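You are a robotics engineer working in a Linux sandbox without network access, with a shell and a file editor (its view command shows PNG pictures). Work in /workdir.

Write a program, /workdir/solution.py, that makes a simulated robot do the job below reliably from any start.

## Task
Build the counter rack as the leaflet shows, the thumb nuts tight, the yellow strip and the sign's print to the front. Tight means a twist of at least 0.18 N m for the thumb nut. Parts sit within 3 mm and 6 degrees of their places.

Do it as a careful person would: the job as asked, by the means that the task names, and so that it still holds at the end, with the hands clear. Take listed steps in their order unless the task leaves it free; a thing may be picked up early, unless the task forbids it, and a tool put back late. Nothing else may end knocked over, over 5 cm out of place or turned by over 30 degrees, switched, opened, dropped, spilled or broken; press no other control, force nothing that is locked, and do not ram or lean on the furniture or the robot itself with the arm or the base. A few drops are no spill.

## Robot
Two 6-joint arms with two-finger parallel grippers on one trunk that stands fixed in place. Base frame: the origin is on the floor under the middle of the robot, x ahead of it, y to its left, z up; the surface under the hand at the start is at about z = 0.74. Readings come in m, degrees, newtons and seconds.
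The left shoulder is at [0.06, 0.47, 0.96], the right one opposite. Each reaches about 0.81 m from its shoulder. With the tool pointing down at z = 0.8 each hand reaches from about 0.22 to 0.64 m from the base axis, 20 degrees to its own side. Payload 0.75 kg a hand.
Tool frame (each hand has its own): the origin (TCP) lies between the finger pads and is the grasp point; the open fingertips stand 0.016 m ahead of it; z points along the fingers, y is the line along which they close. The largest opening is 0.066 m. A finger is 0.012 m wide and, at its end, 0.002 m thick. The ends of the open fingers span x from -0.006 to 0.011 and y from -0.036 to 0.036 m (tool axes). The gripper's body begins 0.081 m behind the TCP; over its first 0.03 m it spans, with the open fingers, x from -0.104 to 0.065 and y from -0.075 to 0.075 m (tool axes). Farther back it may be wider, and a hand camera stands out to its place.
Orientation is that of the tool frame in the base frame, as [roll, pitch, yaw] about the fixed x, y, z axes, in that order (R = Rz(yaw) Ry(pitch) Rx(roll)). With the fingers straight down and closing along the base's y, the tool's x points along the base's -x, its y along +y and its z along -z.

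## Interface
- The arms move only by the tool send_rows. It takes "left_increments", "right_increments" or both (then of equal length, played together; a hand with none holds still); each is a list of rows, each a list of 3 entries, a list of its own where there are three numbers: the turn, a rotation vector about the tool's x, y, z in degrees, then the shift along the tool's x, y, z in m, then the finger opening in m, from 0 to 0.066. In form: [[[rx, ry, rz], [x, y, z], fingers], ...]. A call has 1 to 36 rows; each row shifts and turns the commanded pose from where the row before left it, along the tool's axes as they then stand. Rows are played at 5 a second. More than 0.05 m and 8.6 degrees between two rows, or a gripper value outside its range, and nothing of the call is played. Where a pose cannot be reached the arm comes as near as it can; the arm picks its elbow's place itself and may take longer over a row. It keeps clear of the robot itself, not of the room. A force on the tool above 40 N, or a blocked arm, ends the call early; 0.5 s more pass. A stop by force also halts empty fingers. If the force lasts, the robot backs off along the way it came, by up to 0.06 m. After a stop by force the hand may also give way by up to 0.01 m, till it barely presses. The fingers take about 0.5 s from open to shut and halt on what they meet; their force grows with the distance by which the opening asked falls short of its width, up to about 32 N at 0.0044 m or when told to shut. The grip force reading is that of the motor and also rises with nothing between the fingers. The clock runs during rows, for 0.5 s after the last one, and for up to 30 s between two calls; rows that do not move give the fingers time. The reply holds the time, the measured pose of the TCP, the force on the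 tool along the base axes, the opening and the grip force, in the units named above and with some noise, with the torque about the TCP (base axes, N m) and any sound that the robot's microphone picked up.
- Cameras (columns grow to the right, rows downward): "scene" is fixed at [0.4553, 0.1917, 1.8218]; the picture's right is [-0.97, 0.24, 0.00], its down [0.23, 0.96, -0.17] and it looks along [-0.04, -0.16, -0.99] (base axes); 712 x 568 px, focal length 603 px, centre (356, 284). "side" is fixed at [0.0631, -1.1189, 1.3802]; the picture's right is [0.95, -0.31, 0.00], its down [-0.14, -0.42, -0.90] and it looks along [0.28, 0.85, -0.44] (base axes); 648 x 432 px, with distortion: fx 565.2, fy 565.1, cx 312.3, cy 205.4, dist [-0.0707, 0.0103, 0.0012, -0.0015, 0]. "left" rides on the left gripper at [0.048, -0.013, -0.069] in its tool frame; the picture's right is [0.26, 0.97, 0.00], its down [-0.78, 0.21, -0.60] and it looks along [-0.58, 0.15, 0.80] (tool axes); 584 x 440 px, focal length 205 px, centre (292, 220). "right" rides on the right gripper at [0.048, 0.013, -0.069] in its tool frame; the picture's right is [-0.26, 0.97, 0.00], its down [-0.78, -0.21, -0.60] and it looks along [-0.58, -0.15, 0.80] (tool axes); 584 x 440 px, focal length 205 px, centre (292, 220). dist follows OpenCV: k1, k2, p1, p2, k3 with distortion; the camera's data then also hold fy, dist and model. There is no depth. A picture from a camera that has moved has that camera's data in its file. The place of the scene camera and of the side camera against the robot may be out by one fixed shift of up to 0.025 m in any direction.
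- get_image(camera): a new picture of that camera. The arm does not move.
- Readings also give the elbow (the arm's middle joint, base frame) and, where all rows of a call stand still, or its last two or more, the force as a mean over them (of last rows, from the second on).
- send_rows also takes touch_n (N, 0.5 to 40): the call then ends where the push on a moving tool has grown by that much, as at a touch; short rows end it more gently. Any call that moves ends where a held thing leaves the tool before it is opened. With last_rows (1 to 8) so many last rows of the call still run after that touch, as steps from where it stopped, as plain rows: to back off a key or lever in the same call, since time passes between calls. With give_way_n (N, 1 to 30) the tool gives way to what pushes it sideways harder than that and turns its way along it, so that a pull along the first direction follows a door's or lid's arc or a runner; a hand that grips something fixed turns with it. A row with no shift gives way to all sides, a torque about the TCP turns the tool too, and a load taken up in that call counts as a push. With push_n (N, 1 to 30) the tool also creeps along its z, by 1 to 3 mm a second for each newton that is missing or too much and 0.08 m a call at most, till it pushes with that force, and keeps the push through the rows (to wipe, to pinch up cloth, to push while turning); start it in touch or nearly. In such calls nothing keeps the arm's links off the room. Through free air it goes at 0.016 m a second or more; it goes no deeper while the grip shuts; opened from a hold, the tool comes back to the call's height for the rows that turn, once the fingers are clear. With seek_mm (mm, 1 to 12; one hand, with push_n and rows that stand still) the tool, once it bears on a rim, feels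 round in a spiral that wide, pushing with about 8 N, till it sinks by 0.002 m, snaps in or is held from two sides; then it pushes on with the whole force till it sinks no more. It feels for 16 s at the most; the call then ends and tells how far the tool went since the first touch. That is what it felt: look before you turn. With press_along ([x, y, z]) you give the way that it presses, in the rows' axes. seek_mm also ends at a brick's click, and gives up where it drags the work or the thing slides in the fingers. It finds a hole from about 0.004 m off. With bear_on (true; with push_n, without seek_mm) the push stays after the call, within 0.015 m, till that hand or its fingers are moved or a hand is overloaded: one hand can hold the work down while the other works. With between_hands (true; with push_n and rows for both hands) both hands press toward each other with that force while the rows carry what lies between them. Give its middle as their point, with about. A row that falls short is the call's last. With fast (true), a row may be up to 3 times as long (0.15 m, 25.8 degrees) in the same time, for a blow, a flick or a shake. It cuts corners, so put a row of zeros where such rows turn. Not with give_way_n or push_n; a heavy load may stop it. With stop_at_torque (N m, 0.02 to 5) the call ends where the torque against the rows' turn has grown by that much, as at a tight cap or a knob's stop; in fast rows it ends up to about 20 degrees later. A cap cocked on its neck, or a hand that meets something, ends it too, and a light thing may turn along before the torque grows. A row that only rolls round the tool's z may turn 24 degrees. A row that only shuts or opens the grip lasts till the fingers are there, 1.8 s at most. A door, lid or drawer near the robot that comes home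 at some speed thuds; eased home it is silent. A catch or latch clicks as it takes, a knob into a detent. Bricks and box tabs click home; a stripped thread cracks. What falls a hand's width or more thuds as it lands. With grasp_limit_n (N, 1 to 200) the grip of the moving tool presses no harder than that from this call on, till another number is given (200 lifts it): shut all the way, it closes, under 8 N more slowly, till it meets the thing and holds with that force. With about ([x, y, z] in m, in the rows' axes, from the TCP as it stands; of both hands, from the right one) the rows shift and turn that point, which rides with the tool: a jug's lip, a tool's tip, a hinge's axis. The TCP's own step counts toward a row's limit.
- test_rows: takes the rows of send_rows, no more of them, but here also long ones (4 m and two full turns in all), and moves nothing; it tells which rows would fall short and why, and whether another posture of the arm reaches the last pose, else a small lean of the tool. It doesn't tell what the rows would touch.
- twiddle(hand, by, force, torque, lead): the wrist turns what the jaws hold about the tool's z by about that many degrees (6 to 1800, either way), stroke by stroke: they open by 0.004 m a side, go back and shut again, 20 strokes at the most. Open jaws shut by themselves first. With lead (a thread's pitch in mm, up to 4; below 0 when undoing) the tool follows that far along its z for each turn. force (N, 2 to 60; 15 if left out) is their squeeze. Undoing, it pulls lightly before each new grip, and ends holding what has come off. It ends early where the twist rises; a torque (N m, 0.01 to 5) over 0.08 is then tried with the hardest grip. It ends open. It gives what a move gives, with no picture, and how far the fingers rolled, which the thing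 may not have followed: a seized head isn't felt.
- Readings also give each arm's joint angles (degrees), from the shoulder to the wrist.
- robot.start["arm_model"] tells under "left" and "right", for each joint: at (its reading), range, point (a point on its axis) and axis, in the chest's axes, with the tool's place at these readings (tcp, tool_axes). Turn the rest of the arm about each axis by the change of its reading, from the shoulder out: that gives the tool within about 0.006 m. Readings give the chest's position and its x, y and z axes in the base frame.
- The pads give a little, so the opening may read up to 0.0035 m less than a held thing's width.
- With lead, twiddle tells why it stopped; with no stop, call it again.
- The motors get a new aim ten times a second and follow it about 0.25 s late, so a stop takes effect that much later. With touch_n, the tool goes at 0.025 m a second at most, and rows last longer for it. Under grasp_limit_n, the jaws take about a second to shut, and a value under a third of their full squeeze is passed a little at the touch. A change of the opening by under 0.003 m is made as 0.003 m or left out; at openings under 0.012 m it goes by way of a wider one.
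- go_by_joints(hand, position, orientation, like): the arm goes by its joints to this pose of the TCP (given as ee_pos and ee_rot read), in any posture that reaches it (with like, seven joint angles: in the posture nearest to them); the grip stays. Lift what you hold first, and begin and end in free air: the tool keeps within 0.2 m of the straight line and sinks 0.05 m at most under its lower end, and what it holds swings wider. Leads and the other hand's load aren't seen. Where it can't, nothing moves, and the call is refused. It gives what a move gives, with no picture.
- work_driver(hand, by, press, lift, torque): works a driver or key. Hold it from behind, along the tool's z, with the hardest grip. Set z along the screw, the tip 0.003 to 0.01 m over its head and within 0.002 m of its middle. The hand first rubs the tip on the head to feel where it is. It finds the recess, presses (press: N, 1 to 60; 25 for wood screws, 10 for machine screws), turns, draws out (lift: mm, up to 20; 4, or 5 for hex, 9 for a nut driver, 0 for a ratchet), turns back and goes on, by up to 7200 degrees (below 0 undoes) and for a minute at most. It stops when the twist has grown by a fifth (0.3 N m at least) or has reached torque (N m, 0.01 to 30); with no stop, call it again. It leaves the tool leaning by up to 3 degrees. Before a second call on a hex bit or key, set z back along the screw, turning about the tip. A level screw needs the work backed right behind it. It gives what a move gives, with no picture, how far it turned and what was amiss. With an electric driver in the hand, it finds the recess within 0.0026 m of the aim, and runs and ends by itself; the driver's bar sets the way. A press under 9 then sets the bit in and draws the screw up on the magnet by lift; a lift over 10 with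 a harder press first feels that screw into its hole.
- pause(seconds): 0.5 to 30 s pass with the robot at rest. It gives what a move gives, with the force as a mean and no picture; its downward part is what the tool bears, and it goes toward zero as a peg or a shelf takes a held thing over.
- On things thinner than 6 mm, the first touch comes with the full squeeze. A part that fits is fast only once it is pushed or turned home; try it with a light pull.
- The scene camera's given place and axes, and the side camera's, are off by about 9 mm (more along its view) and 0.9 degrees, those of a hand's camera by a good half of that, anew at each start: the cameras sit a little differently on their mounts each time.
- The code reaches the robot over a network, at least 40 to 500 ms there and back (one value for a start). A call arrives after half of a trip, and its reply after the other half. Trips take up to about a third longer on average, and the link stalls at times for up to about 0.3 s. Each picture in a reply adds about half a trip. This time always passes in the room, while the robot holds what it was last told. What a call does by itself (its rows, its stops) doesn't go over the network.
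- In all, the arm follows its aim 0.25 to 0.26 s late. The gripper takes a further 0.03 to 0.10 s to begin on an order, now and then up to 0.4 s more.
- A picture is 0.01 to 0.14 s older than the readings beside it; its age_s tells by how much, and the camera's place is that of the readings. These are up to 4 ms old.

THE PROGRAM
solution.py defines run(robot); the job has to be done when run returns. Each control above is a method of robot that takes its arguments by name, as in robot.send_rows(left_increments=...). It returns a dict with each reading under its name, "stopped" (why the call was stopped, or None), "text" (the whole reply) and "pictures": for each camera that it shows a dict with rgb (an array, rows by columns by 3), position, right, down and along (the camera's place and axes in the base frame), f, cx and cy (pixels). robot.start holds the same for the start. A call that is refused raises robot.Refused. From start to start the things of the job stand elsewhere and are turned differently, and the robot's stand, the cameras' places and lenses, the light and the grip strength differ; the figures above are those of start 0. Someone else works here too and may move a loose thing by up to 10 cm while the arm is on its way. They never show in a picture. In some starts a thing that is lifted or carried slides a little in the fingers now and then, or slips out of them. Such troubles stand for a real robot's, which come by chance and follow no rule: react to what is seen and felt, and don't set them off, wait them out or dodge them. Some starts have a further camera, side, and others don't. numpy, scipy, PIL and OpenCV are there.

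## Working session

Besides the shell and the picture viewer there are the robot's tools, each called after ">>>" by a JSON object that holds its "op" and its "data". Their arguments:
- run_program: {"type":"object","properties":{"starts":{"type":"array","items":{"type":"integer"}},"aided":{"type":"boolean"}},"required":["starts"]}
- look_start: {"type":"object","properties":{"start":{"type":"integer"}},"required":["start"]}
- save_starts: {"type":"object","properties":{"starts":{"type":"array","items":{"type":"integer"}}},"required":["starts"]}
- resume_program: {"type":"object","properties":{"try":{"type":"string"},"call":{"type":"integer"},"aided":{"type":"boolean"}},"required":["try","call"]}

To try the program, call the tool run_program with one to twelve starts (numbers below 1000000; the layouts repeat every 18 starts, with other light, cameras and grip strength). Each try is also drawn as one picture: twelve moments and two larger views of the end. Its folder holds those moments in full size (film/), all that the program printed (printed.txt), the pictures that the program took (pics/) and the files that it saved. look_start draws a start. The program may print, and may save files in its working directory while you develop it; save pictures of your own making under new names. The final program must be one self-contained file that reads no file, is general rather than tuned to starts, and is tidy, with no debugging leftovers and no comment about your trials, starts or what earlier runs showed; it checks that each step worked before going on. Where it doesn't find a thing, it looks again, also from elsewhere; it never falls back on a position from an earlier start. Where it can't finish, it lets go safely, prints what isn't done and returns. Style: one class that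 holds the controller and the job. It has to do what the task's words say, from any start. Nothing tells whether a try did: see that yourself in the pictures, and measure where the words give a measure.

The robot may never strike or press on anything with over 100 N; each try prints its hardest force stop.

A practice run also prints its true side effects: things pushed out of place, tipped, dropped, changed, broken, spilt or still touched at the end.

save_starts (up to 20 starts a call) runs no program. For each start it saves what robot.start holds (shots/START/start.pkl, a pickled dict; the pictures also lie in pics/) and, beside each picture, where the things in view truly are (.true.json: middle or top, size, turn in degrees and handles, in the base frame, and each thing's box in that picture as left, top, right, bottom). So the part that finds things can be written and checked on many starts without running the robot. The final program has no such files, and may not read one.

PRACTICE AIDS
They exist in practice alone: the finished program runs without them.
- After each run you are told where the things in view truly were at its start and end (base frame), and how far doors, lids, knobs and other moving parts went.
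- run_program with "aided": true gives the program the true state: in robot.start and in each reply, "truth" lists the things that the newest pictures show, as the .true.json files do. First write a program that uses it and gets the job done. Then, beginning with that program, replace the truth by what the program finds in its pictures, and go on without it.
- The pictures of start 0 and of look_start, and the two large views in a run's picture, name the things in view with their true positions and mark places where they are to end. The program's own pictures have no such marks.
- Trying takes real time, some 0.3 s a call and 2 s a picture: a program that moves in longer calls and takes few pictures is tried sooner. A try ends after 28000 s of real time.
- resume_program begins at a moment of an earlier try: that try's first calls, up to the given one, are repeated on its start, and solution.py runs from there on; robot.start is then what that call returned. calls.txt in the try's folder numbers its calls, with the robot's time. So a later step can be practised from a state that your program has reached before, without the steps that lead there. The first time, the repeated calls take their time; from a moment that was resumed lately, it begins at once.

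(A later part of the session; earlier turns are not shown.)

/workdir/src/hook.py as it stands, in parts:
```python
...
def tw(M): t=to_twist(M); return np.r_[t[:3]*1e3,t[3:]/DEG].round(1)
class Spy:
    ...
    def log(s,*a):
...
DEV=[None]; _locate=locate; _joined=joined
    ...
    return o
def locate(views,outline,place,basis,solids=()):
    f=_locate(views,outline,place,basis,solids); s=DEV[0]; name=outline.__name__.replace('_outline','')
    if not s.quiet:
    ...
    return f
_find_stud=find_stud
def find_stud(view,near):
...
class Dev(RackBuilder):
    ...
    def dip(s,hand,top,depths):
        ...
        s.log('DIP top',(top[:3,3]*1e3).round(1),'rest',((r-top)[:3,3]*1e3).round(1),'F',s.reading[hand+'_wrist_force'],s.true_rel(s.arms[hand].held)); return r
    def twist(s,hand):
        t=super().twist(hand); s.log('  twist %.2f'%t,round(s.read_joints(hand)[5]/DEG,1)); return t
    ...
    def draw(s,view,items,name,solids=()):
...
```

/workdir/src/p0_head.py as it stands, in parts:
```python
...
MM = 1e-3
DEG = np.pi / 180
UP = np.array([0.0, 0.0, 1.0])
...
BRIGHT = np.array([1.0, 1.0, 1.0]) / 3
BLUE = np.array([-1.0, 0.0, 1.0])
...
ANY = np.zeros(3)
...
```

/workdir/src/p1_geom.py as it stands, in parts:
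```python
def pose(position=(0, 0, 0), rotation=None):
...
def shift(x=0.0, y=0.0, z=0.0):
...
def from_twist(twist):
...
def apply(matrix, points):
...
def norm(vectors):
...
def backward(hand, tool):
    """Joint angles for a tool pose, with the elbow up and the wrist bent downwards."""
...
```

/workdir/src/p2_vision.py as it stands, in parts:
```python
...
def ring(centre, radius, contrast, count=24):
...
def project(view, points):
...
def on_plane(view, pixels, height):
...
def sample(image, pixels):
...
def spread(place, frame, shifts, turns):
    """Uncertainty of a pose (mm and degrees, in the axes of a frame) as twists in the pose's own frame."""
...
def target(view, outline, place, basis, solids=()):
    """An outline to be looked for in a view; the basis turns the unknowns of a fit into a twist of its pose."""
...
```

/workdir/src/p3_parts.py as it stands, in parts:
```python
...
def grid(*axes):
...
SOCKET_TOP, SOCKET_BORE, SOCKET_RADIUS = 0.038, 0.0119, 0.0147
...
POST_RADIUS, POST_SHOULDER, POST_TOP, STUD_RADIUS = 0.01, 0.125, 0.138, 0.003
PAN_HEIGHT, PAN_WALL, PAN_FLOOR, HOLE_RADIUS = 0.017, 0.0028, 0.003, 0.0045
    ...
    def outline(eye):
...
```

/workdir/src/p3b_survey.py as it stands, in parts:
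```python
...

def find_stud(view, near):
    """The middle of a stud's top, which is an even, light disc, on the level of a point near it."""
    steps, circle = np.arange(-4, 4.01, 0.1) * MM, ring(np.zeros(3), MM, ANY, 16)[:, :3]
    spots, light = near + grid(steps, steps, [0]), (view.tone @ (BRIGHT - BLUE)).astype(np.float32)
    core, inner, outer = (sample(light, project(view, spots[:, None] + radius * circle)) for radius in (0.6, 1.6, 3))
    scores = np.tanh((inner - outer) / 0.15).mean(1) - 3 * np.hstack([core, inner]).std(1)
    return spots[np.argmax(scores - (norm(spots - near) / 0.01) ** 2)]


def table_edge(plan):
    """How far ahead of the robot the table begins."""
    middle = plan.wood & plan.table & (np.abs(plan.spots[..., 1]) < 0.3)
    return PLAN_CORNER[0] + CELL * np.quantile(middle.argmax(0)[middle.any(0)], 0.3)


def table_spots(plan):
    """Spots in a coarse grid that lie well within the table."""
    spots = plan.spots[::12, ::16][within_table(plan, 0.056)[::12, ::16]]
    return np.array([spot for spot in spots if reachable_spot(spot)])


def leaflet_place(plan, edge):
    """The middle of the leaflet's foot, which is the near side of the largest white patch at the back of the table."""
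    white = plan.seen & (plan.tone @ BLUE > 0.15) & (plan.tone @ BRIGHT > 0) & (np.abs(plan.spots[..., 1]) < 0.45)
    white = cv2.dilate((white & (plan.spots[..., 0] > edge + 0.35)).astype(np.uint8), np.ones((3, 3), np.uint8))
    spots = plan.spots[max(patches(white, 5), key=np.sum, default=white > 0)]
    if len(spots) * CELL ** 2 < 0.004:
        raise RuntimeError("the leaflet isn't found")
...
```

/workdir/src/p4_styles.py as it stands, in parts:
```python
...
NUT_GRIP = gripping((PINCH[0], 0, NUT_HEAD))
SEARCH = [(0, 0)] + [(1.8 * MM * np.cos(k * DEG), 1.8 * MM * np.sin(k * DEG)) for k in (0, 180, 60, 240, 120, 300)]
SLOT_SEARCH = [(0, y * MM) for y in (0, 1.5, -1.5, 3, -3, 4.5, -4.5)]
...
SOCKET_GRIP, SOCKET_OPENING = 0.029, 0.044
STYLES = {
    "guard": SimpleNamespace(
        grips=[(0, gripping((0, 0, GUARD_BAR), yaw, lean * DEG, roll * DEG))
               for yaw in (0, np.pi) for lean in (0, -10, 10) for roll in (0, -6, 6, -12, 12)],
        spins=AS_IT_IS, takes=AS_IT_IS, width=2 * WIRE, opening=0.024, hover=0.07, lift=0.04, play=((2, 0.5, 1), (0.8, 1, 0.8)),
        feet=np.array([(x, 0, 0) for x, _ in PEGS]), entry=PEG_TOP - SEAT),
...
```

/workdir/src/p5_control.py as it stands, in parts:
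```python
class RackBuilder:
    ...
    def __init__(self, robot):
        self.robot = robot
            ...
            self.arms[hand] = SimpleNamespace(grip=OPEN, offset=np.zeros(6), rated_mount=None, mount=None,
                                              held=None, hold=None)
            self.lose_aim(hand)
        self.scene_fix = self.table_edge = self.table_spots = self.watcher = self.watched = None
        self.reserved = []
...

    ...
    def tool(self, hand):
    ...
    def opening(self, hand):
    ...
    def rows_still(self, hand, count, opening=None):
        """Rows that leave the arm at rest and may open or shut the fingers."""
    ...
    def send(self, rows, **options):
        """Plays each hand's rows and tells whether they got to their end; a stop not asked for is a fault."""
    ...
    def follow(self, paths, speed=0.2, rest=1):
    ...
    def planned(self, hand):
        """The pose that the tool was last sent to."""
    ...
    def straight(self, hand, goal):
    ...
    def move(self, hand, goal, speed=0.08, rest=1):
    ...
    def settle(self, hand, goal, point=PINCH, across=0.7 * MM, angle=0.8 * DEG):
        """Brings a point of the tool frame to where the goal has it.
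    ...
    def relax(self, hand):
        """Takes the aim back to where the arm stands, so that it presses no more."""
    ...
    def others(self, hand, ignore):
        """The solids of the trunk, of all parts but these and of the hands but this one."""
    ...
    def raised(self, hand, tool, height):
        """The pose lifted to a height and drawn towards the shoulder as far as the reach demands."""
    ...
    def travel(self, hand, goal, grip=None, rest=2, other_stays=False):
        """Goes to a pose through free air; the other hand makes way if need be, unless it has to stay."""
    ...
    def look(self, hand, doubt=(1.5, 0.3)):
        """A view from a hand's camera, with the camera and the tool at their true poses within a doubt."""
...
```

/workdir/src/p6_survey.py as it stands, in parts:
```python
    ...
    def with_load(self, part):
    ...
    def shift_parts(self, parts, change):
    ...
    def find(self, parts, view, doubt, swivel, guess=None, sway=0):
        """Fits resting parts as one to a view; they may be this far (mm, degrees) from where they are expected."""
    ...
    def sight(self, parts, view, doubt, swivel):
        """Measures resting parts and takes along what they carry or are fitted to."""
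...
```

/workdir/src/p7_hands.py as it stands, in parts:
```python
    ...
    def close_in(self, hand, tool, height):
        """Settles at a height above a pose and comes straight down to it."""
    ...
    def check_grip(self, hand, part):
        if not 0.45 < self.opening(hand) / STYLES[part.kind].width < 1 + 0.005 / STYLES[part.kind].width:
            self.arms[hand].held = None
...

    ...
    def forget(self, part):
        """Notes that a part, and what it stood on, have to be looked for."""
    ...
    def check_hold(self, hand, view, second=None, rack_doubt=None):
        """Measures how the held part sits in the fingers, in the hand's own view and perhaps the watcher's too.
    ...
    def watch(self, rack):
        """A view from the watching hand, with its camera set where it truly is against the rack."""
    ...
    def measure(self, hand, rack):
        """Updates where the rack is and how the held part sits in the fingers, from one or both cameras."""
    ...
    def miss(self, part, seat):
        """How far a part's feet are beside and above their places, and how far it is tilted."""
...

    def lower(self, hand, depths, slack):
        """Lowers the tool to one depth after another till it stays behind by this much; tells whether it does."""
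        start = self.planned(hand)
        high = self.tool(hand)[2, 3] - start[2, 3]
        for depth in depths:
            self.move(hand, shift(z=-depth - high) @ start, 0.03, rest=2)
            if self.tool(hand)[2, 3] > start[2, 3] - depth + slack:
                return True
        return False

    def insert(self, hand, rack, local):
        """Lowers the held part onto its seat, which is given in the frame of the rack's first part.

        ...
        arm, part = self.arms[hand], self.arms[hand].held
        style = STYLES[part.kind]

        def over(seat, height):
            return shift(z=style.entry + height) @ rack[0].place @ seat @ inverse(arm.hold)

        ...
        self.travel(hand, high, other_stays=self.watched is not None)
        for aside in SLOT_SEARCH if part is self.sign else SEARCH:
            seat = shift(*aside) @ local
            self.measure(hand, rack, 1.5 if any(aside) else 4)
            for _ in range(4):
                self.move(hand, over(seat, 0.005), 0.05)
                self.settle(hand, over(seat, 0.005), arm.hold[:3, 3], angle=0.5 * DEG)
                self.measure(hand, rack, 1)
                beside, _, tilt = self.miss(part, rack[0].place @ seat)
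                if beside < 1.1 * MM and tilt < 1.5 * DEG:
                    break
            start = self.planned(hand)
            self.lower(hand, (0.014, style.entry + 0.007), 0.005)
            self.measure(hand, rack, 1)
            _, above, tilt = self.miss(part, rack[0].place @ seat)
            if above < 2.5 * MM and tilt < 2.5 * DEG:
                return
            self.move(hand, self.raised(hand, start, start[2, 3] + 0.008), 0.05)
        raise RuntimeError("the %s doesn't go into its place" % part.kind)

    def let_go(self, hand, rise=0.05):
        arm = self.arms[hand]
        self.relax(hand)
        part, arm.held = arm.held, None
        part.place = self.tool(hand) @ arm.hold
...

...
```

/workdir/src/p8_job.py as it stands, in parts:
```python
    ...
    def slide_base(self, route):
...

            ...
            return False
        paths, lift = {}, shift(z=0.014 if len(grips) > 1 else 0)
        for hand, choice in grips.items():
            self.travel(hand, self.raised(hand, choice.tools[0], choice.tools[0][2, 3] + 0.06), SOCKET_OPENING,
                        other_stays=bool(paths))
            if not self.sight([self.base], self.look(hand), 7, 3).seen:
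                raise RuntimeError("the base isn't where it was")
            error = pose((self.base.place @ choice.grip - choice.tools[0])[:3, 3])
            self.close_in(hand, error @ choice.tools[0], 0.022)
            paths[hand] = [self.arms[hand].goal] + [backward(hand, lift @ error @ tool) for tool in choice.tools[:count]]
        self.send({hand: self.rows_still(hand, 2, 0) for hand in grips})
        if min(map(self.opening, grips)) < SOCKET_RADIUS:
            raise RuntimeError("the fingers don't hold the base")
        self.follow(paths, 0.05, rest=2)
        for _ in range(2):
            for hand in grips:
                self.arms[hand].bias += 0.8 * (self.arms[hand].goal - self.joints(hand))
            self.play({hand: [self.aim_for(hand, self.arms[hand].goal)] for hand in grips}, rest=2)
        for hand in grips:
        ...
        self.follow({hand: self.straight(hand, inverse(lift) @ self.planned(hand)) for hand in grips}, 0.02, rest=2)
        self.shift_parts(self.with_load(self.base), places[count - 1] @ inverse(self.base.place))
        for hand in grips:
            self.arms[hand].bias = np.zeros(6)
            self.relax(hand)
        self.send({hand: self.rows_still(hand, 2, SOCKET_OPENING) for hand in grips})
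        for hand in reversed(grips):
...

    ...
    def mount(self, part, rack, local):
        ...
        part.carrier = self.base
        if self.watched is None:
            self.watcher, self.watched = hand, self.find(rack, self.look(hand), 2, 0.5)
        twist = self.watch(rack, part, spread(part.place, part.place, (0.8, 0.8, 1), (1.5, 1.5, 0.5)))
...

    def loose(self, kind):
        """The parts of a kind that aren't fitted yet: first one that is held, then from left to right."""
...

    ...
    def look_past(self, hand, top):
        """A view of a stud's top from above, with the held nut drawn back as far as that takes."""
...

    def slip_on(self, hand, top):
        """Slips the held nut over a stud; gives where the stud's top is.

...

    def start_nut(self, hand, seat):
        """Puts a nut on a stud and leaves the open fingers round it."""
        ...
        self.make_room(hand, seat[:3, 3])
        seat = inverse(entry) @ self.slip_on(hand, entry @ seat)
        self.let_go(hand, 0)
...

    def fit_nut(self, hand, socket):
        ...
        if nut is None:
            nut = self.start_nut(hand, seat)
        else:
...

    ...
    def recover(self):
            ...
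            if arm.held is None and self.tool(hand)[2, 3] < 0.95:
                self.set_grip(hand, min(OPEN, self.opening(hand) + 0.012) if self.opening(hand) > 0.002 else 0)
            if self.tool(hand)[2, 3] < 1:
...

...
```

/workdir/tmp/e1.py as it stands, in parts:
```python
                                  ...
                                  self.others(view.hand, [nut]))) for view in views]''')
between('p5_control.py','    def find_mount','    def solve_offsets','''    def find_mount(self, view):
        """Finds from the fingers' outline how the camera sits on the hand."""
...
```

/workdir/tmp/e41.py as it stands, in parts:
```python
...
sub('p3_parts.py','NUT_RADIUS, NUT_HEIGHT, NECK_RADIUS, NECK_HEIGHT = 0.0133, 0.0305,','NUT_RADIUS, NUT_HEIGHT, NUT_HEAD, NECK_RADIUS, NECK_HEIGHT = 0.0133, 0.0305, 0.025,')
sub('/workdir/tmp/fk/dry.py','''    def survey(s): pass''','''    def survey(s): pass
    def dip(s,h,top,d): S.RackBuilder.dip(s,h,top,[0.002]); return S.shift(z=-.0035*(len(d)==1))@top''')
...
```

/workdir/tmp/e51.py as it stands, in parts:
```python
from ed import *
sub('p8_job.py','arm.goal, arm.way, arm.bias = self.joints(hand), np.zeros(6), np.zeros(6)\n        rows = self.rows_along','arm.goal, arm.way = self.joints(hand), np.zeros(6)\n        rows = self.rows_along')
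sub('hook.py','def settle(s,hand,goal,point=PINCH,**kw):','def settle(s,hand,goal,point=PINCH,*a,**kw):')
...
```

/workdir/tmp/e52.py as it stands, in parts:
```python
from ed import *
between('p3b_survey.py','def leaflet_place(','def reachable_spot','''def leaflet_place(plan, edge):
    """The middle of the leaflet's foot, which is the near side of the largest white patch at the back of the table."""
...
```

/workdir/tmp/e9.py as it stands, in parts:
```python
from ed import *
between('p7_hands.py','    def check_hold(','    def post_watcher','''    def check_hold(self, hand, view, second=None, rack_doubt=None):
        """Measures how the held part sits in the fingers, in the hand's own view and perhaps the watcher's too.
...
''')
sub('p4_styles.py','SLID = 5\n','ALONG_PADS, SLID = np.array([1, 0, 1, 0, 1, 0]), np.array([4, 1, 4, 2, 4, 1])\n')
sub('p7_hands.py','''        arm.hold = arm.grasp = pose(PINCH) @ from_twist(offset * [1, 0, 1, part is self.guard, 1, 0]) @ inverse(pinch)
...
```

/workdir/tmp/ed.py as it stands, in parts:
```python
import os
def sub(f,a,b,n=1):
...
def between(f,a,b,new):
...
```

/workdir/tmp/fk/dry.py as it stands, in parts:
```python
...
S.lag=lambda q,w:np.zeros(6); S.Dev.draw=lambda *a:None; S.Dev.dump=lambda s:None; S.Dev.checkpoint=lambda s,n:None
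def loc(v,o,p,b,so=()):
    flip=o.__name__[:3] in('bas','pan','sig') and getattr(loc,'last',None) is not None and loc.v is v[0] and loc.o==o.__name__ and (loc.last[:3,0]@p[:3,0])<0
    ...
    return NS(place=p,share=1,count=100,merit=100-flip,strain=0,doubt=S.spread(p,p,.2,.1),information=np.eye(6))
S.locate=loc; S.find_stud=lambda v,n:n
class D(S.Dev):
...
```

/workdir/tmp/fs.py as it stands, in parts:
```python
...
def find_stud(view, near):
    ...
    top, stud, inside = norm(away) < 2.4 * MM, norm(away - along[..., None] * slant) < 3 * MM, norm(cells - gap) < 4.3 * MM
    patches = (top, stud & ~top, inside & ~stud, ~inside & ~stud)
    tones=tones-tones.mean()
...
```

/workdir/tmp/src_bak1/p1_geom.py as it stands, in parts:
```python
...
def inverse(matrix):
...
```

View /workdir/tmp/a.png

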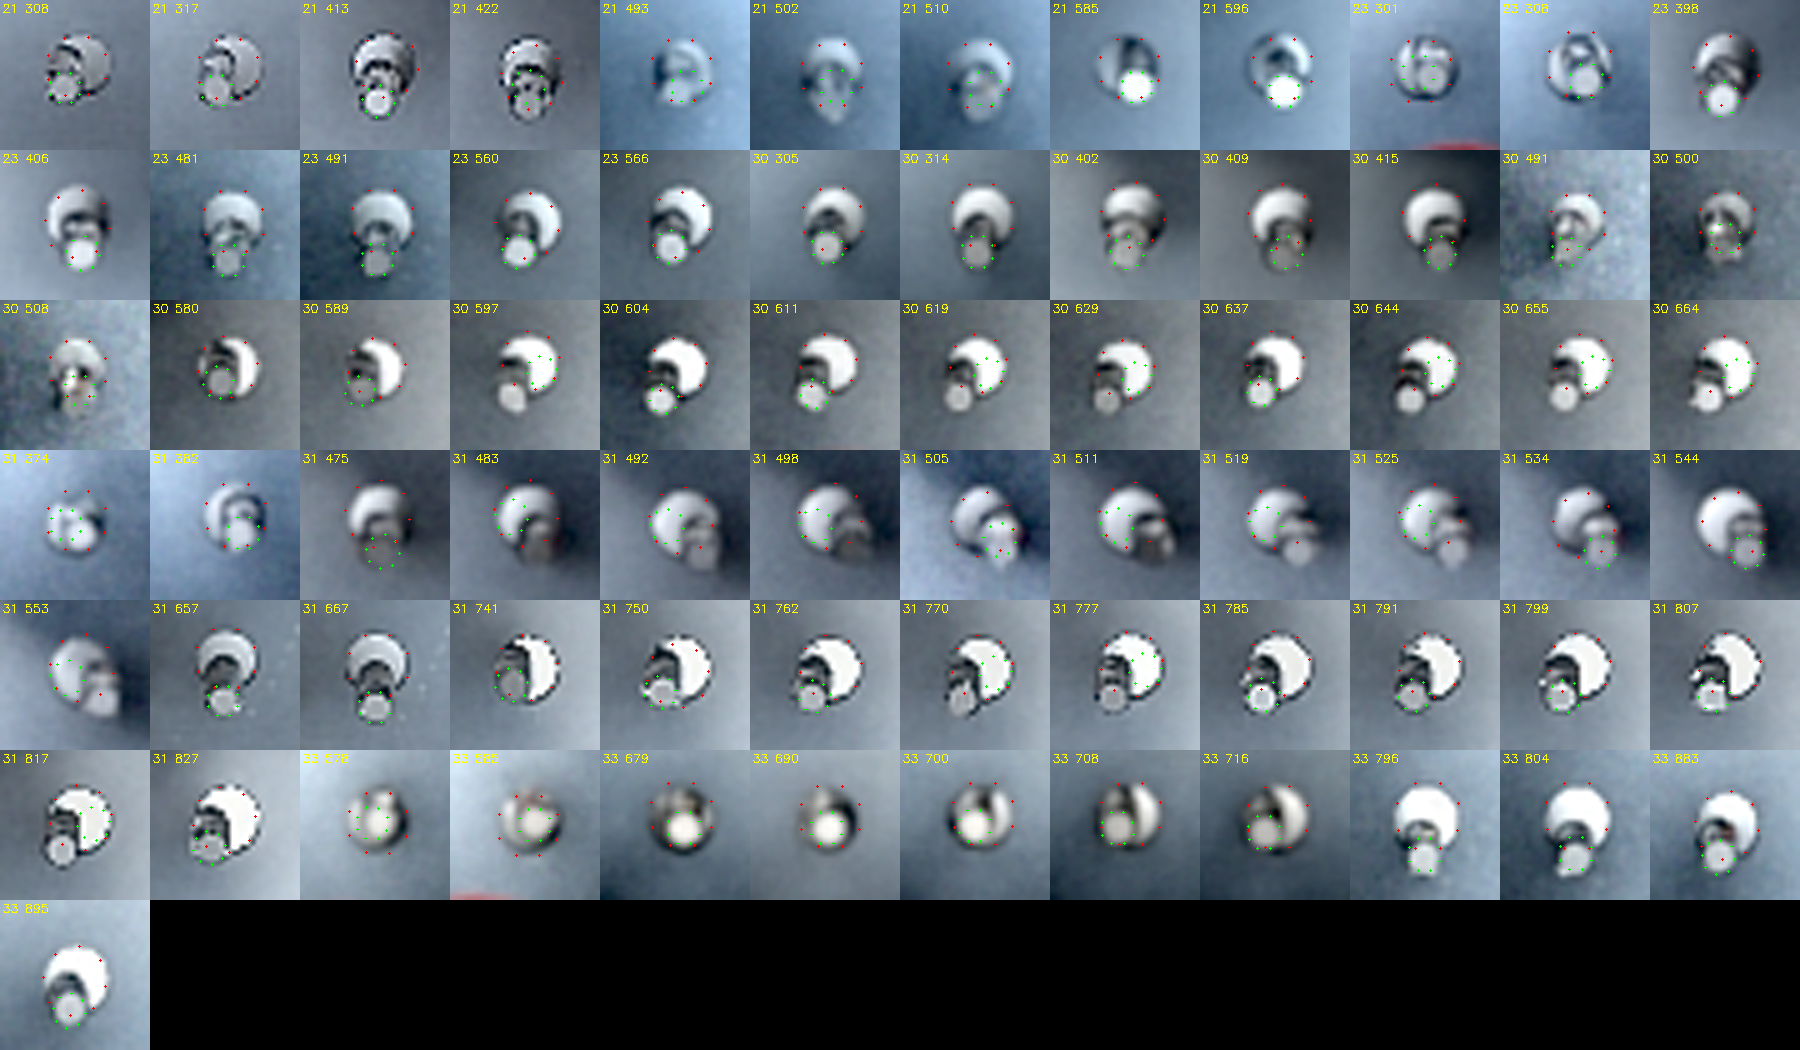

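```bash
cd /workdir/tmp; python3 - <<'EOF'
s=open('fs.py').read()
i=s.index('    patches =')
s=s[:i]+'''    tones = (tones - tones[inside].mean()) / tones[inside].std()
    bare = (inside & ~stud) @ tones / inside.sum()
    covered = (inside & stud & ~top) @ tones / inside.sum()
    return tops[np.argmax(disc + W * (bare - covered))]
'''
open('fs.py','w').write(s)
EOF
python3 t33.py 1 0.7
```

```text
0.15705182454357408 [0.5 1.1 1.6 1.9 2.  2.1 2.1 2.2 2.3 2.3 2.5 2.5 2.6 2.6 2.8 2.9 3.  3.4 3.9]
```

View /workdir/tmp/a.png

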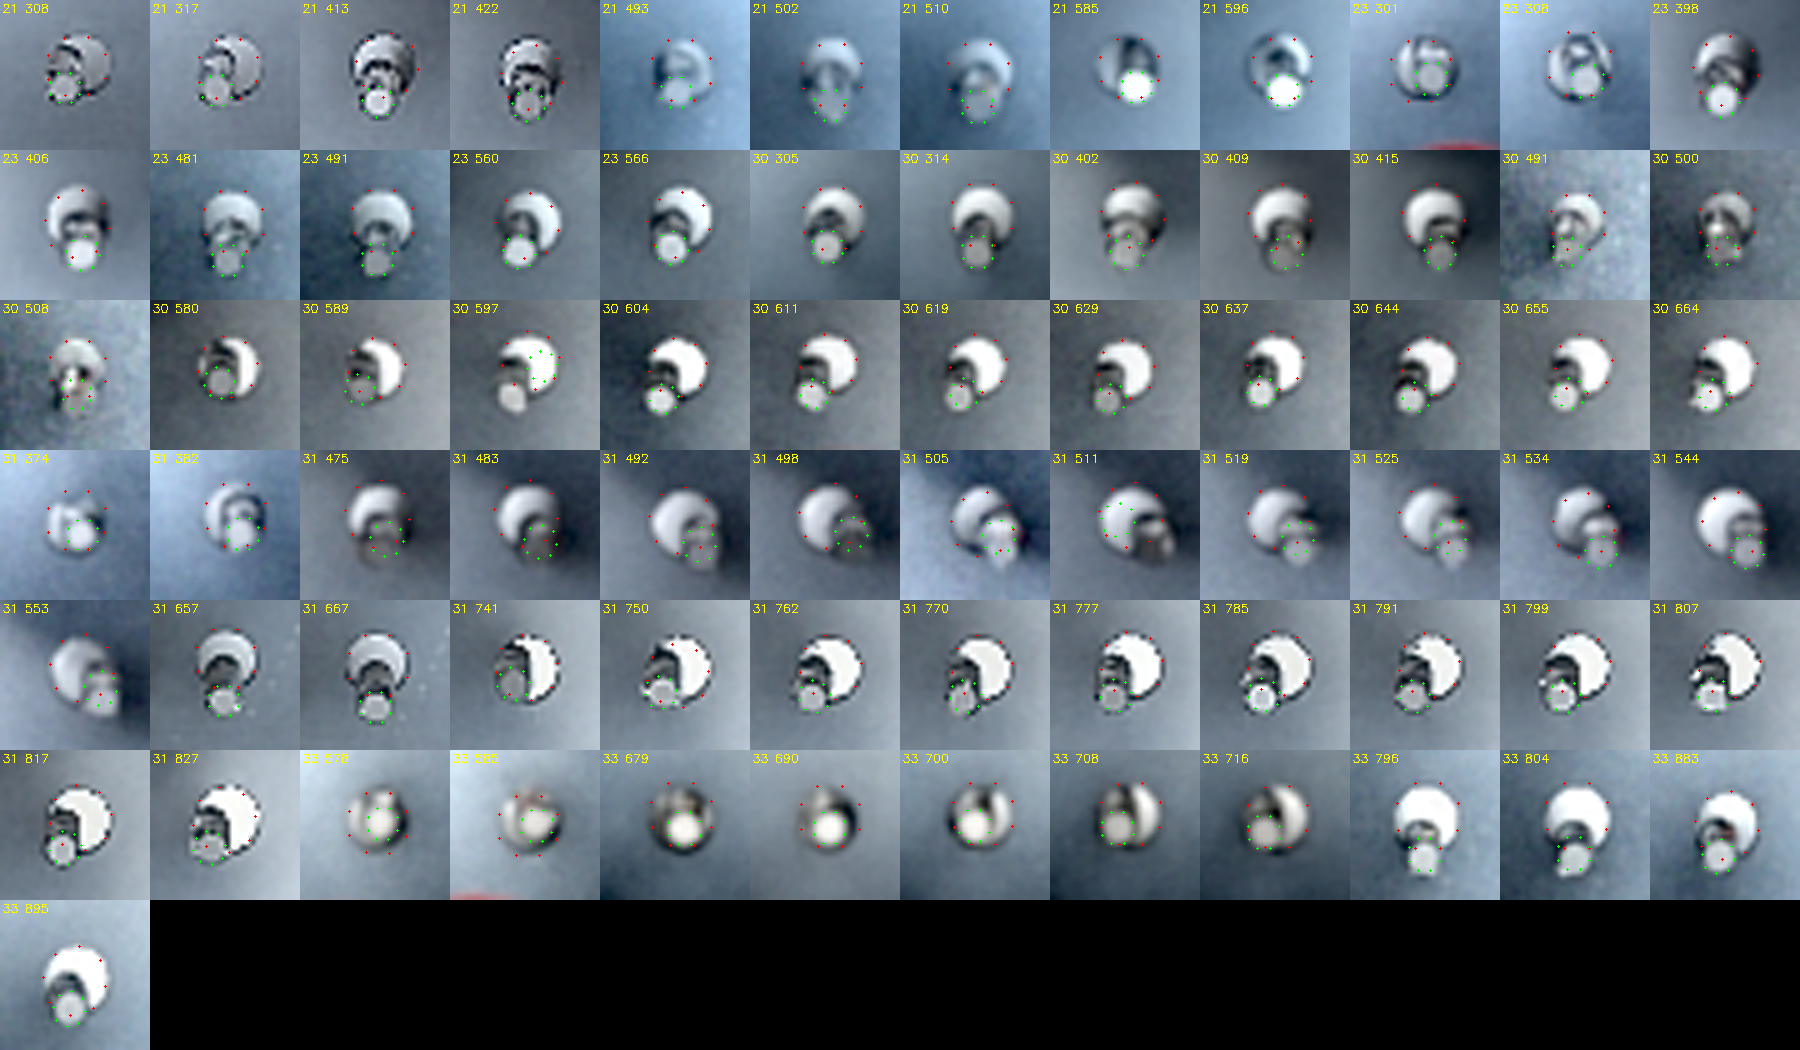

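```bash
cd /workdir/tmp; cat > e10.py <<'EOF'
from ed import *
between('p3b_survey.py','def find_stud(','def table_edge(','''def find_stud(view, near):
    """The middle of a stud's top, on the level of a point that is about over the middle of its hole.

    The top is an even, light disc. The stud's flank is darker than the post's shoulder, which shows in the hole.
    """
    light, circle = (view.tone @ (BRIGHT - BLUE / 2)).astype(np.float32), ring(np.zeros(3), MM, ANY)[:, :3]
    offsets, cells = disc_points(3.1 * MM, 0.12 * MM), disc_points(4.3 * MM, 0.4 * MM)
    jut = (POST_TOP - POST_SHOULDER - PAN_FLOOR) * UP

    def around(spots, radius):
        return sample(light, project(view, spots[:, None] + radius * circle))

    holes = near - jut + offsets
    rims = np.tanh(np.abs(around(holes, 4.2) - around(holes, 5.6)) / 0.15).mean(1)
    hole = holes[np.argmax(rims - (norm(offsets) / 0.008) ** 2)]
    tops, gap = hole + jut + offsets, on_plane(view, project(view, hole), near[2])
    core, inner, outer = (around(tops, radius) for radius in (0.6, 1.6, 2.9))
    discs = np.tanh((inner - outer) / 0.15).mean(1) - 3 * np.hstack([core, inner]).std(1)
    tones = sample(light, project(view, gap + cells[None]))[0]
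    away, slant = gap + cells - tops[:, None], 1.3 * (gap - hole - jut)
    along = np.clip(away @ slant / (slant @ slant + 1e-9), 0, 1)
    shoulder = norm(away - along[..., None] * slant) > STUD_RADIUS
    signs = np.where(shoulder, 1, -1) * (norm(away) > 2.4 * MM)
    return tops[np.argmax(discs + 0.9 * signs @ (tones - tones.mean()) / (tones.std() + 1e-3) / len(cells))]


''')
sub('p3b_survey.py','def find_stud(','''def disc_points(radius, spacing):
    steps = np.arange(-radius, radius, spacing) + spacing / 2
    points = grid(steps, steps, [0])
    return points[norm(points) < radius]


def find_stud(''')
EOF
python3 e10.py; grep -n -E "STOP|PINS|SLID|FAULT" ../runs/029_start33/log.txt | head -12; grep -n -E "STOP|PINS|SLID|FAULT" ../runs/029_start20/log.txt | head; cat calls.py
```

```text
22:[62] PINS 9 9 [((-0.095, 0.048), 0, 0.6), ((0.095, -0.048), 0, 0.6)]
27:[76] STOP send_rows stopped in row 3 (left hand): the force on the tool passed its limit at 40 N (the readings are from after the stop); the commanded pose is now the mea
28:[76] FAULT stopped in row 3 (left hand): the force on the tool passed its limit at 40 N (the readings are from after the stop); the commanded pose is now the measured one ['place_base', 'slide_base', 'slide_base', 'play', 'send']
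81:[129] FAULT the post can't be brought to its place as it is held ['fit_post', 'mount']
218:[226] FAULT the post doesn't go into its place ['fit_post', 'mount', 'insert']
369:[332] FAULT the post doesn't go into its place ['fit_post', 'mount', 'insert']
679:[633] STOP send_rows stopped in row 9 (left hand): the torque grew by the amount asked; the commanded pose is now the measured one
734:[767] STOP send_rows stopped in row 3 (left hand): the torque grew by the amount asked; the commanded pose is now the measured one
776:[845] STOP send_rows stopped in row 24 (right hand): the torque grew by the amount asked; the commanded pose is now the measured one
828:[940] STOP send_rows stopped in row 9 (right hand): the torque grew by the amount asked; the commanded pose is now the measured one
22:[62] PINS 25 41 [((0.095, -0.048), 0, 0.6), ((-0.095, 0.048), 24, 0.17)]
27:[75] STOP send_rows stopped in row 4 (left hand): the force on the tool passed its limit at 40 N (the readings are from after the stop); the commanded pose is now the mea
28:[75] FAULT stopped in row 4 (left hand): the force on the tool passed its limit at 40 N (the readings are from after the stop); the commanded pose is now the measured one ['place_base', 'slide_base', 'slide_base', 'follow', 'play', 'send']
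32:[88] PINS 24 40 [((0.095, 0.048), 24, 0.17), ((-0.095, -0.048), 12, 0.39)]
37:[109] SLID [-2, -10, 1, -3] 39 True [0.402 0.017] -11
41:[112] PINS 19 19 [((-0.095, 0.048), 0, 0.6), ((0.095, -0.048), 12, 0.39)]
46:[134] SLID [0, -1, 0, 0] 18 True [0.412 0.005] -90
57:[144] FAULT the fingers don't hold the guard ['fit_guard', 'mount', 'pick', 'pick', 'check_grip']
64:[159] FAULT the fingers don't hold the guard ['fit_guard', 'mount', 'pick', 'pick', 'check_grip']
71:[172] FAULT the fingers don't hold the guard ['fit_guard', 'mount', 'pick', 'pick', 'check_grip']
import sys; sys.path.insert(0,'/workdir/src')
from lib import *
run,a,b=sys.argv[1],int(sys.argv[2]),int(sys.argv[3])
for n,name,kw,r in pickle.load(open(f'/workdir/runs/{run}/calls.pkl','rb')):
    if a<=n<=b and name!='get_image':
        print(n,name[:4],*['%s %d p%s F%s o%.1f'%(h[0].upper(),len(kw.get(h+'_increments',[])),np.round(np.array(r[h+'_ee_pos'])*1e3).astype(int),np.round(r[h+'_wrist_force']).astype(int),r[h+'_opening']*1e3) for h in HANDS if h+'_increments' in kw or kw.get('hand')==h],(r.get('stopped') or '')[:100],*[k[:40]+':'+str(r[k])[:150] for k in r if 'reach' in k or 'sound' in k])
```

```bash
cd /workdir/tmp; python3 calls.py 029_start33 71 79 | cut -c1-130; echo; python3 calls.py 029_start20 71 77 | cut -c1-130;  python3 calls.py 029_start20 98 108 | cut -c1-130; for s in 21 23 30 31 29 35; do echo $s; python3 calls.py 029_start$s 60 135 | grep " L .* R " | cut -c1-120 | head -9; done
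```

```text
71 send R 6 p[408 -38 796] F[1 1 3] o44.0 
72 send R 6 p[408 -40 772] F[2 4 3] o44.0 
73 send L 2 p[507 149 775] F[-10   8   3] o27.5 R 2 p[408 -39 772] F[6 9 6] o28.6 
74 send L 13 p[459 110 775] F[ 20 -20 -14] o27.5 R 13 p[346 -71 778] F[ 10  14 -15] o28.6 
75 send L 3 p[459 110 776] F[  8 -11 -18] o27.5 R 3 p[347 -70 780] F[  7  12 -19] o28.6 
76 send L 3 p[460 110 777] F[ 1 -1 -4] o27.5 R 3 p[347 -71 781] F[ 2  3 -3] o28.6 stopped in row 3 (left hand): the force on the t
77 send L 3 p[459 110 776] F[ 0 -2 -4] o27.5 
78 send L 2 p[459 110 775] F[ 5 -4  0] o39.4 
79 send L 7 p[458 110 824] F[ 0 -1 -6] o39.4 

71 send R 10 p[418 -60 800] F[2 2 3] o44.1 
72 send R 10 p[419 -60 800] F[3 3 4] o44.1 
73 send R 6 p[418 -61 776] F[1 1 4] o44.1 
74 send L 2 p[518 115 771] F[-14  11   5] o28.3 R 2 p[419 -60 776] F[5 7 6] o28.3 
75 send L 31 p[509 114 772] F[-21  16   0] o28.1 R 31 p[408 -60 778] F[-12 -18   0] o27.9 stopped in row 4 (left hand): the force 
76 send L 3 p[509 114 771] F[-7  6  1] o28.1 
77 send L 2 p[509 113 772] F[-7  5  0] o40.3 
98 send L 2 p[414 115 776] F[ 1 -3  9] o28.7 R 2 p[502 -65 771] F[-18 -15   5] o28.1 
99 send L 30 p[499  53 774] F[-17  11  -2] o28.1 R 30 p[295   1 783] F[ -4 -12  -6] o28.3 
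100 send L 3 p[501  53 774] F[-14   7  -2] o28.3 R 3 p[297   3 784] F[ -1 -10  -9] o28.3 
101 send L 3 p[502  53 775] F[-12   4  -4] o28.3 R 3 p[298   4 785] F[  1  -3 -11] o28.3 
102 send L 8 p[504  53 773] F[-10   4  14] o27.9 R 8 p[300   3 773] F[ 3  1 -1] o28.5 
103 send L 3 p[503  52 773] F[ 1 -1 -1] o27.9 
104 send R 3 p[299   3 773] F[ 4  7 -2] o28.5 
105 send L 2 p[503  52 773] F[ 4 -4 -1] o43.9 R 2 p[299   4 773] F[ 3  8 -3] o44.5 
106 send R 7 p[299   4 824] F[ 0  0 -7] o44.5 
107 send R 24 p[ 308 -691 1049] F[ 9 -7  2] o44.5 
108 send L 7 p[505  52 824] F[-2  1 -6] o44.1 
21
74 send L 2 p[535 133 770] F[-6  4  2] o27.5 R 2 p[440 -64 778] F[-10 -12   5] o27.5 
75 send L 16 p[436 120 778] F[ 14 -13 -15] o27.5 R 16 p[342 -79 785] F[  9  14 -12] o27.5 
76 send L 3 p[438 119 784] F[  7  -8 -15] o27.5 R 3 p[342 -78 789] F[  5   9 -13] o27.5 
77 send L 3 p[438 118 788] F[ 12 -14 -15] o27.5 R 3 p[343 -79 791] F[ -1   2 -13] o27.5 
78 send L 8 p[436 119 771] F[ 0 -2  4] o27.5 R 8 p[342 -79 778] F[-2  0 11] o27.5 
81 send L 2 p[436 118 772] F[-5  3 -2] o44.4 R 2 p[342 -79 778] F[4 5 0] o44.4 
23
72 send L 2 p[502 112 774] F[-2  3  5] o27.4 R 2 p[338 -29 776] F[0 1 5] o28.7 
73 send L 12 p[456 111 783] F[-13  10  -5] o27.4 R 12 p[346 -75 785] F[ 10  17 -12] o28.7 
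74 send L 3 p[456 110 784] F[-5  2 -5] o27.4 R 3 p[346 -76 786] F[  4   7 -15] o28.7 
75 send L 3 p[456 109 784] F[ 0 -5 -8] o27.4 R 3 p[346 -77 787] F[  1   4 -16] o28.7 
76 send L 8 p[456 110 774] F[-2 -3  9] o27.4 R 8 p[347 -77 776] F[-1  1  5] o28.7 
79 send L 2 p[456 110 775] F[-2  2 -2] o44.6 R 2 p[347 -77 776] F[4 4 0] o43.6 
30
73 send L 2 p[535 132 774] F[-2  1  4] o28.1 R 2 p[441 -66 775] F[-4 -6  4] o28.2 
74 send L 15 p[442 115 781] F[  8 -10 -15] o28.1 R 15 p[350 -85 782] F[ 10  15 -12] o28.2 
75 send L 3 p[442 115 786] F[  2  -2 -17] o28.1 R 3 p[350 -85 786] F[  6  12 -14] o28.2 
76 send L 3 p[444 115 790] F[  4  -4 -14] o28.1 R 3 p[351 -85 789] F[  2   8 -14] o28.2 
77 send L 8 p[443 115 774] F[-2 -2  8] o28.2 R 8 p[351 -86 775] F[-2  0  8] o28.2 
80 send L 2 p[443 115 775] F[ 2 -1 -2] o44.2 R 2 p[351 -86 775] F[ 0  1 -1] o44.2 
31
112 send L 2 p[544 168 775] F[ 2 -2  5] o27.5 R 2 p[558 -32 775] F[-7 -7  7] o28.5 
113 send L 26 p[348 145 784] F[ 10 -12 -15] o27.5 R 26 p[355 -53 785] F[  6  13 -14] o28.8 
114 send L 3 p[350 145 787] F[  9 -11 -16] o27.8 R 3 p[357 -53 789] F[  4  10 -14] o28.8 
115 send L 3 p[351 145 790] F[  8 -10 -17] o27.8 R 3 p[358 -53 791] F[  4   7 -13] o28.8 
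116 send L 8 p[350 147 776] F[0 0 8] o27.5 R 8 p[356 -50 778] F[-11 -12  11] o28.5 
119 send L 2 p[350 147 776] F[-1  1 -2] o44.5 R 2 p[356 -50 778] F[ 0  3 -4] o43.8 
29
111 send L 2 p[457 144 774] F[-8  5  1] o27.3 R 2 p[391 -54 774] F[2 4 6] o28.5 
112 send L 11 p[446 111 783] F[-11  12  -5] o27.3 R 11 p[351 -73 783] F[ 10  12 -11] o28.8 
113 send L 3 p[446 111 784] F[-8  6 -8] o27.3 R 3 p[352 -74 784] F[ 10  14 -12] o28.8 
114 send L 3 p[447 110 785] F[-5  4 -8] o27.3 R 3 p[352 -74 787] F[  9  13 -14] o28.5 
115 send L 8 p[445 110 775] F[-4  2  5] o27.6 R 8 p[351 -75 775] F[-1 -3 13] o28.8 
118 send L 2 p[445 110 775] F[-2  1 -1] o44.6 R 2 p[351 -75 775] F[-3 -3 -2] o43.7 
35
72 send L 2 p[536 133 773] F[ 9 -5  8] o27.5 R 2 p[441 -60 778] F[2 2 7] o27.5 
73 send L 14 p[450 108 778] F[ 15 -14 -13] o27.5 R 14 p[355 -85 784] F[  9  12 -13] o27.5 
74 send L 3 p[451 107 784] F[  8  -8 -16] o27.5 R 3 p[356 -86 788] F[  2   4 -13] o27.5 
75 send L 3 p[452 108 788] F[  1  -3 -15] o27.5 R 3 p[357 -85 790] F[  4   7 -14] o27.5 
76 send L 8 p[451 107 773] F[ 6 -6  9] o27.5 R 8 p[357 -86 779] F[-6 -4 10] o27.5 
79 send L 2 p[451 107 773] F[ 4 -2  0] o43.5 R 2 p[357 -86 779] F[3 4 0] o44.4 
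```

```bash
cd /workdir/tmp; cat > e11.py <<'EOF'
from ed import *
# base slide
between('p8_job.py','        paths, lift = {}, shift(z=0.014','        self.shift_parts(self.with_load(self.base), places[count - 1]','''        paths, lift = {}, shift(z=0.014 if len(grips) > 1 else 0)
        for k, (hand, choice) in enumerate(grips.items()):
            self.travel(hand, self.raised(hand, choice.tools[0], choice.tools[0][2, 3] + 0.06), SOCKET_OPENING,
                        other_stays=k > 0)
            if not self.sight([self.base], self.look(hand), 7, 3).seen:
                raise RuntimeError("the base isn't where it was")
            self.close_in(hand, pose((self.base.place @ choice.grip)[:3, 3], choice.tools[0][:3, :3]), 0.022)
        self.send({hand: self.rows_still(hand, 2, 0) for hand in grips})
        if min(map(self.opening, grips)) < SOCKET_RADIUS:
            raise RuntimeError("the fingers don't hold the base")
        for hand, choice in grips.items():
            self.relax(hand)
            error = lift @ pose((self.tool(hand) - choice.tools[0])[:3, 3])
            paths[hand] = [self.arms[hand].goal] + [backward(hand, error @ tool) for tool in choice.tools[:count]]
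        self.follow(paths, 0.05, rest=2)
        self.follow({hand: self.straight(hand, inverse(lift) @ self.planned(hand)) for hand in grips}, 0.02, rest=2)
''')
sub('p8_job.py','''            self.arms[hand].bias = np.zeros(6)
            self.relax(hand)
        self.send({hand: self.rows_still(hand, 2, SOCKET_OPENING)''','''            self.relax(hand)
        self.send({hand: self.rows_still(hand, 2, SOCKET_OPENING)''')
sub('p8_job.py','''        for hand, choice in grips.items():
            self.relax(hand)
            error''','''        for hand, choice in grips.items():
            self.relax(hand)
            error''')
# mount
between('p8_job.py','        if self.watched is None:\n            self.watcher, self.watched = hand','    def loose(','''        self.check_seated(hand, part, rack, local)

    def check_seated(self, hand, part, rack, local):
        """Checks that a part which this hand has let go stands on its seat, and not where the hand left it."""
        if self.watched is None:
            self.watcher, self.watched = hand, self.find(rack, self.look(hand), 2, 0.5)
        view, seat = self.watch(rack), rack[0].place @ local
        seated, left = (locate(target(view, part.outline, guess, spread(guess, guess, 1, (2, 2, 0.5)),
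                                      self.others(view.hand, [part]))) for guess in (seat, part.place))
        found = left if left.merit > 1.15 * seated.merit else seated
        if found.share < 0.35:
            self.forget(part)
            raise RuntimeError("the %s isn't seen in its place" % part.kind)
        part.place = found.place
        _, above, tilt = self.miss(part, seat)
        if above > 5 * MM or tilt > 5 * DEG:
            raise RuntimeError("the %s doesn't stand straight in its place" % part.kind)
        part.place, part.fitted = seat, True

''')
# lower, insert
between('p7_hands.py','    def lower(','    def insert(','''    def lower(self, hand, depths, slack):
        """Lowers the tool to one depth after another, till a step leaves it behind by more than the slack."""
        start, top, behind = self.planned(hand), self.tool(hand)[2, 3], 0
        for depth in depths:
            self.move(hand, shift(z=top - depth - start[2, 3]) @ start, 0.03, rest=2)
            before, behind = behind, self.tool(hand)[2, 3] - top + depth
            if behind > max(before + 0.0024, slack):
                break

''')
between('p7_hands.py','        for aside in SLOT_SEARCH if','        raise RuntimeError("the %s doesn\'t go into','''        for aside in SLOT_SEARCH if part is self.sign else SEARCH:
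            seat = shift(*aside) @ local
            self.measure(hand, rack)
            for _ in range(4):
                self.move(hand, over(seat, 0.005), 0.05)
                self.settle(hand, over(seat, 0.005), arm.hold[:3, 3], angle=0.5 * DEG)
                self.measure(hand, rack)
                beside, _, tilt = self.miss(part, rack[0].place @ seat)
                if beside < 1.1 * MM and tilt < 1.5 * DEG:
                    break
            start = self.planned(hand)
            self.lower(hand, (0.008, 0.012, 0.016, style.entry + 0.007), 0.0045)
            self.measure(hand, rack)
            beside, above, tilt = self.miss(part, rack[0].place @ local)
            if above < style.entry / 2 and beside < 4.5 * MM and tilt < 4.5 * DEG:
                return
            self.move(hand, self.raised(hand, start, start[2, 3] + 0.008), 0.05)
''')
sub('p7_hands.py','''        style = STYLES[part.kind]

        def over''','''        style, self.rack_doubt = STYLES[part.kind], 4

        def over''')
sub('p7_hands.py','if not 0.45 < self.opening','if not 0.3 < self.opening')
sub('p4_styles.py','SEARCH = [(0, 0)] + [','SEARCH = [(0, 0)] * 2 + [')
sub('p5_control.py','held=None, hold=None)','held=None, hold=None, grasp=None)')
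sub('p5_control.py','self.watcher = self.watched = None','self.watcher = self.watched = self.rack_doubt = None')
sub('p8_job.py','self.opening(hand) + 0.012) if self.opening(hand) > 0.002 else 0)','self.opening(hand) + 0.012))')
# studs
between('p8_job.py','    def slip_on(','    def start_nut(','''    def sight_stud(self, view, socket, height=None):
        """Where the top of the stud in a hole of the pan is; its height may be known from touching it."""
        if not self.sight([self.pan], view, 3, 1).seen:
            raise RuntimeError("the top pan isn't where it was")
        x, y, z = apply(self.pan.place, (*socket, POST_TOP - POST_SHOULDER))
        return find_stud(view, np.array([x, y, height or z]))

    def slip_on(self, hand, socket, top):
        """Slips the held nut over a stud; gives where the stud's top is.

        A first touch with the nut's rim tells the level at which the nut would only lie on the stud.
        """
        arm, view = self.arms[hand], self.look_past(hand, top)
        self.check_hold(hand, view)
        top = pose(self.sight_stud(view, socket), top[:3, :3])
        rim = 0.007 * arm.hold[1, :3]
        height = apply(self.dip(hand, top @ pose(rim), (0.005, 0.009)), -rim)[2]
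        if abs(height - top[2, 3]) > 0.005:
            raise RuntimeError("the nut doesn't meet the stud")
        for aside in SEARCH:
            self.move(hand, shift(z=0.008) @ self.tool(hand), 0.05)
            top[:3, 3] = self.sight_stud(self.look_past(hand, top), socket, height)
            if 2.2 * MM < height - self.dip(hand, shift(*aside) @ top, [0.007])[2, 3] < 6 * MM:
                return top
        raise RuntimeError("the nut doesn't slip onto the stud")

''')
sub('p8_job.py','def start_nut(self, hand, seat):','def start_nut(self, hand, socket, seat):')
sub('p8_job.py','self.slip_on(hand, entry @ seat)','self.slip_on(hand, socket, entry @ seat)')
sub('p8_job.py','self.start_nut(hand, seat)','self.start_nut(hand, socket, seat)')
# hook
between('hook.py','def locate(','_find_stud=','''def locate(*T):
    f=_locate(*T); s=DEV[0]; t=T[0]; name=t.outline.__name__.replace('_outline','')
    if not s.quiet:
        s.log('  fit',[x.view.__dict__.get('hand') for x in T],name,f.count,round(f.share,2),'strain',round(f.strain,1),tw(inverse(t.place)@f.place),'sd',(norm(f.doubt[:3])*1e3).round(1))
        for x in T: s.draw(x.view,[(x.outline,x.place@from_twist(x.basis@f.state))],name,x.solids)
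    return f
''')
sub('hook.py','    def twist(s,hand):','''    def lower(s,hand,depths,slack):
        z=s.tool(hand)[2,3]; n=s.robot.n; super().lower(hand,depths,slack); s.log('LOWER',s.robot.n-n,'of',len(depths),round((z-s.tool(hand)[2,3])*1e3,1),'F',s.reading[hand+'_wrist_force'])
    def twist(s,hand):''')
s=open('/workdir/tmp/fk/dry.py').read()
i=s.index('def loc('); j=s.index('S.locate=loc')
s=s[:i]+'''def loc(*T):
    v,o,p=T[0].view,T[0].outline,T[0].place
    flip=o.__name__[:3] in('bas','pan','sig') and getattr(loc,'last',None) is not None and loc.v is v and loc.o==o.__name__ and (loc.last[:3,0]@p[:3,0])<0
    loc.last,loc.v,loc.o=p,v,o.__name__
    return NS(place=p,share=1,count=100,merit=100-flip,strain=0,doubt=S.spread(p,p,.2,.1),information=np.eye(6),state=np.zeros(T[0].basis.shape[1]))
'''+s[j:]
open('/workdir/tmp/fk/dry.py','w').write(s)
EOF
python3 e11.py; cd /workdir/src; ./mk.sh xa.py; cat xa.py xb.py; bash /workdir/tmp/fk/all.sh
```

```text
built
def experiment(s): s.build()
def experiment(s):
    s.restore('/workdir/runs/025_start14/ck_thetoppan.pkl')
    s.only=['nut 1','nut 2','nut 3','nut 4','the sign','clearing the hands']; s.build()

 layout 0	The rack is built.	calls 618 t 1302 cpu 26	
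 layout 1	The rack is built.	calls 566 t 1192 cpu 18	
 layout 2	The rack is built.	calls 585 t 1245 cpu 22	
 layout 3	The rack is built.	calls 564 t 1187 cpu 15	
 layout 4	The rack is built.	calls 567 t 1206 cpu 22	
 layout 5	The rack is built.	calls 564 t 1181 cpu 17	
 layout 6	The rack is built.	calls 564 t 1183 cpu 18	
 layout 7	The rack is built.	calls 564 t 1183 cpu 15	
 layout 8	The rack is built.	calls 585 t 1254 cpu 18	
 layout 9	The rack is built.	calls 569 t 1214 cpu 16	
 layout 10	The rack is built.	calls 565 t 1192 cpu 16	
 layout 11	The rack is built.	calls 601 t 1259 cpu 34	
 layout 12	The rack is built.	calls 565 t 1187 cpu 15	
 layout 13	The rack is built.	calls 583 t 1222 cpu 17	
 layout 14	The rack is built.	calls 563 t 1196 cpu 17	
 layout 15	The rack is built.	calls 565 t 1186 cpu 16	
 layout 16	The rack is built.	calls 565 t 1189 cpu 16	
 layout 17	The rack is built.	calls 564 t 1188 cpu 17
```

```bash
cd /workdir/runs; sed -n 72,84p 029_start33/log.txt | cut -c1-200; grep -n -E "FAULT|STOP.*left the|heard" 029_start21/log.txt | cut -c1-260; cat 029_start21/printed.txt | tail -12 | cut -c1-300
```

```text
[118] CHECKPOINT theguard
[118] ===== post 1 t 297.9 cpu 51
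[121]   fit right postboard+ 299 0.78 strain 1.1 [ 1.3 -2.9 -0.   0.1 -0.3 -0.4] sd [0.1 0.2 0.2]
[121]   fit right postboard+ 70 0.23 strain 1.5 [-1.8  1.8  0.6  0.4  0.3  0.4] sd [0.3 0.3 0.5]
[121] PICK post right cost 2.6 lean 35 35 [ 44.  55.  47. -34.  89. 108.] [56. 57. 40.  0. 47. -1.] to [0.4551 0.1076 0.7569]
[123]   fit right post 67 0.91 strain 1.0 [-1.1  0.3 -0.8 -0.2  0.   0. ] sd [0.8 0.4 0.8]
[125] settle right True 1 [-2.1 -0.1 -5.8] -> [-0.1  0.2  2.1] [ 0.4 -0.2  0.1]
[129]   fit right post 62 0.73 strain 1.1 [-0.2 -0.3  1.5 -0.1  0.4  0.1] sd [0.3 0.1 0.6]
[129]   held [ 0.   0.2  0.7  0.3 -0.5 -0.3] open 0.0189 [([0.533, -0.17, 0.854], -90.0, 0, [0.785, 0.923])]
[129] FAULT the post can't be brought to its place as it is held ['fit_post', 'mount']
[134] SURVEY edge 0.276 leaflet [0.696 0.026] [('base', [-2, 0, 0, 0]), ('pan', [-2, 0, 0, 0]), ('post board', [0.486, -0.256, 0.752]), ('sign board', [0.571, 0.311, 0.757]), ('nut', [-5, -1, 1]), ('n
[136]   fit left base 130 0.69 strain 1.3 [-7.3 -1.7 -6.1 -0.4  1.   0.8] sd [0.6 0.5 0.3]
[136] WATCHER True [-0.1073  0.1439  0.0975] 64
38:[96] STOP send_rows stopped in row 5 (left hand): the held thing left the tool; the commanded pose is now the measured one
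39:[96] FAULT stopped in row 5 (left hand): the held thing left the tool; the commanded pose is now the measured one ['fit_guard', 'mount', 'pick', 'pick', 'rise', 'move', 'follow', 'play', 'send']
648:[824] FAULT the sign doesn't go into its place ['fit_sign', 'mount', 'insert']
650:[830] FAULT the sign can't be brought to its place as it is held ['fit_sign', 'mount']
652:[833] FAULT the sign can't be brought to its place as it is held ['fit_sign', 'mount']
654:[836] FAULT the sign can't be brought to its place as it is held ['fit_sign', 'mount']
656:[839] FAULT the sign can't be brought to its place as it is held ['fit_sign', 'mount']
the guard: stopped in row 5 (left hand): the held thing left the tool; the commanded pose is now the measured one
the sign: the sign doesn't go into its place
the sign: the sign can't be brought to its place as it is held
the sign: the sign can't be brought to its place as it is held
the sign: the sign can't be brought to its place as it is held
the sign: the sign can't be brought to its place as it is held
Not done: the sign
real 2773 cpu 155 calls 847
```

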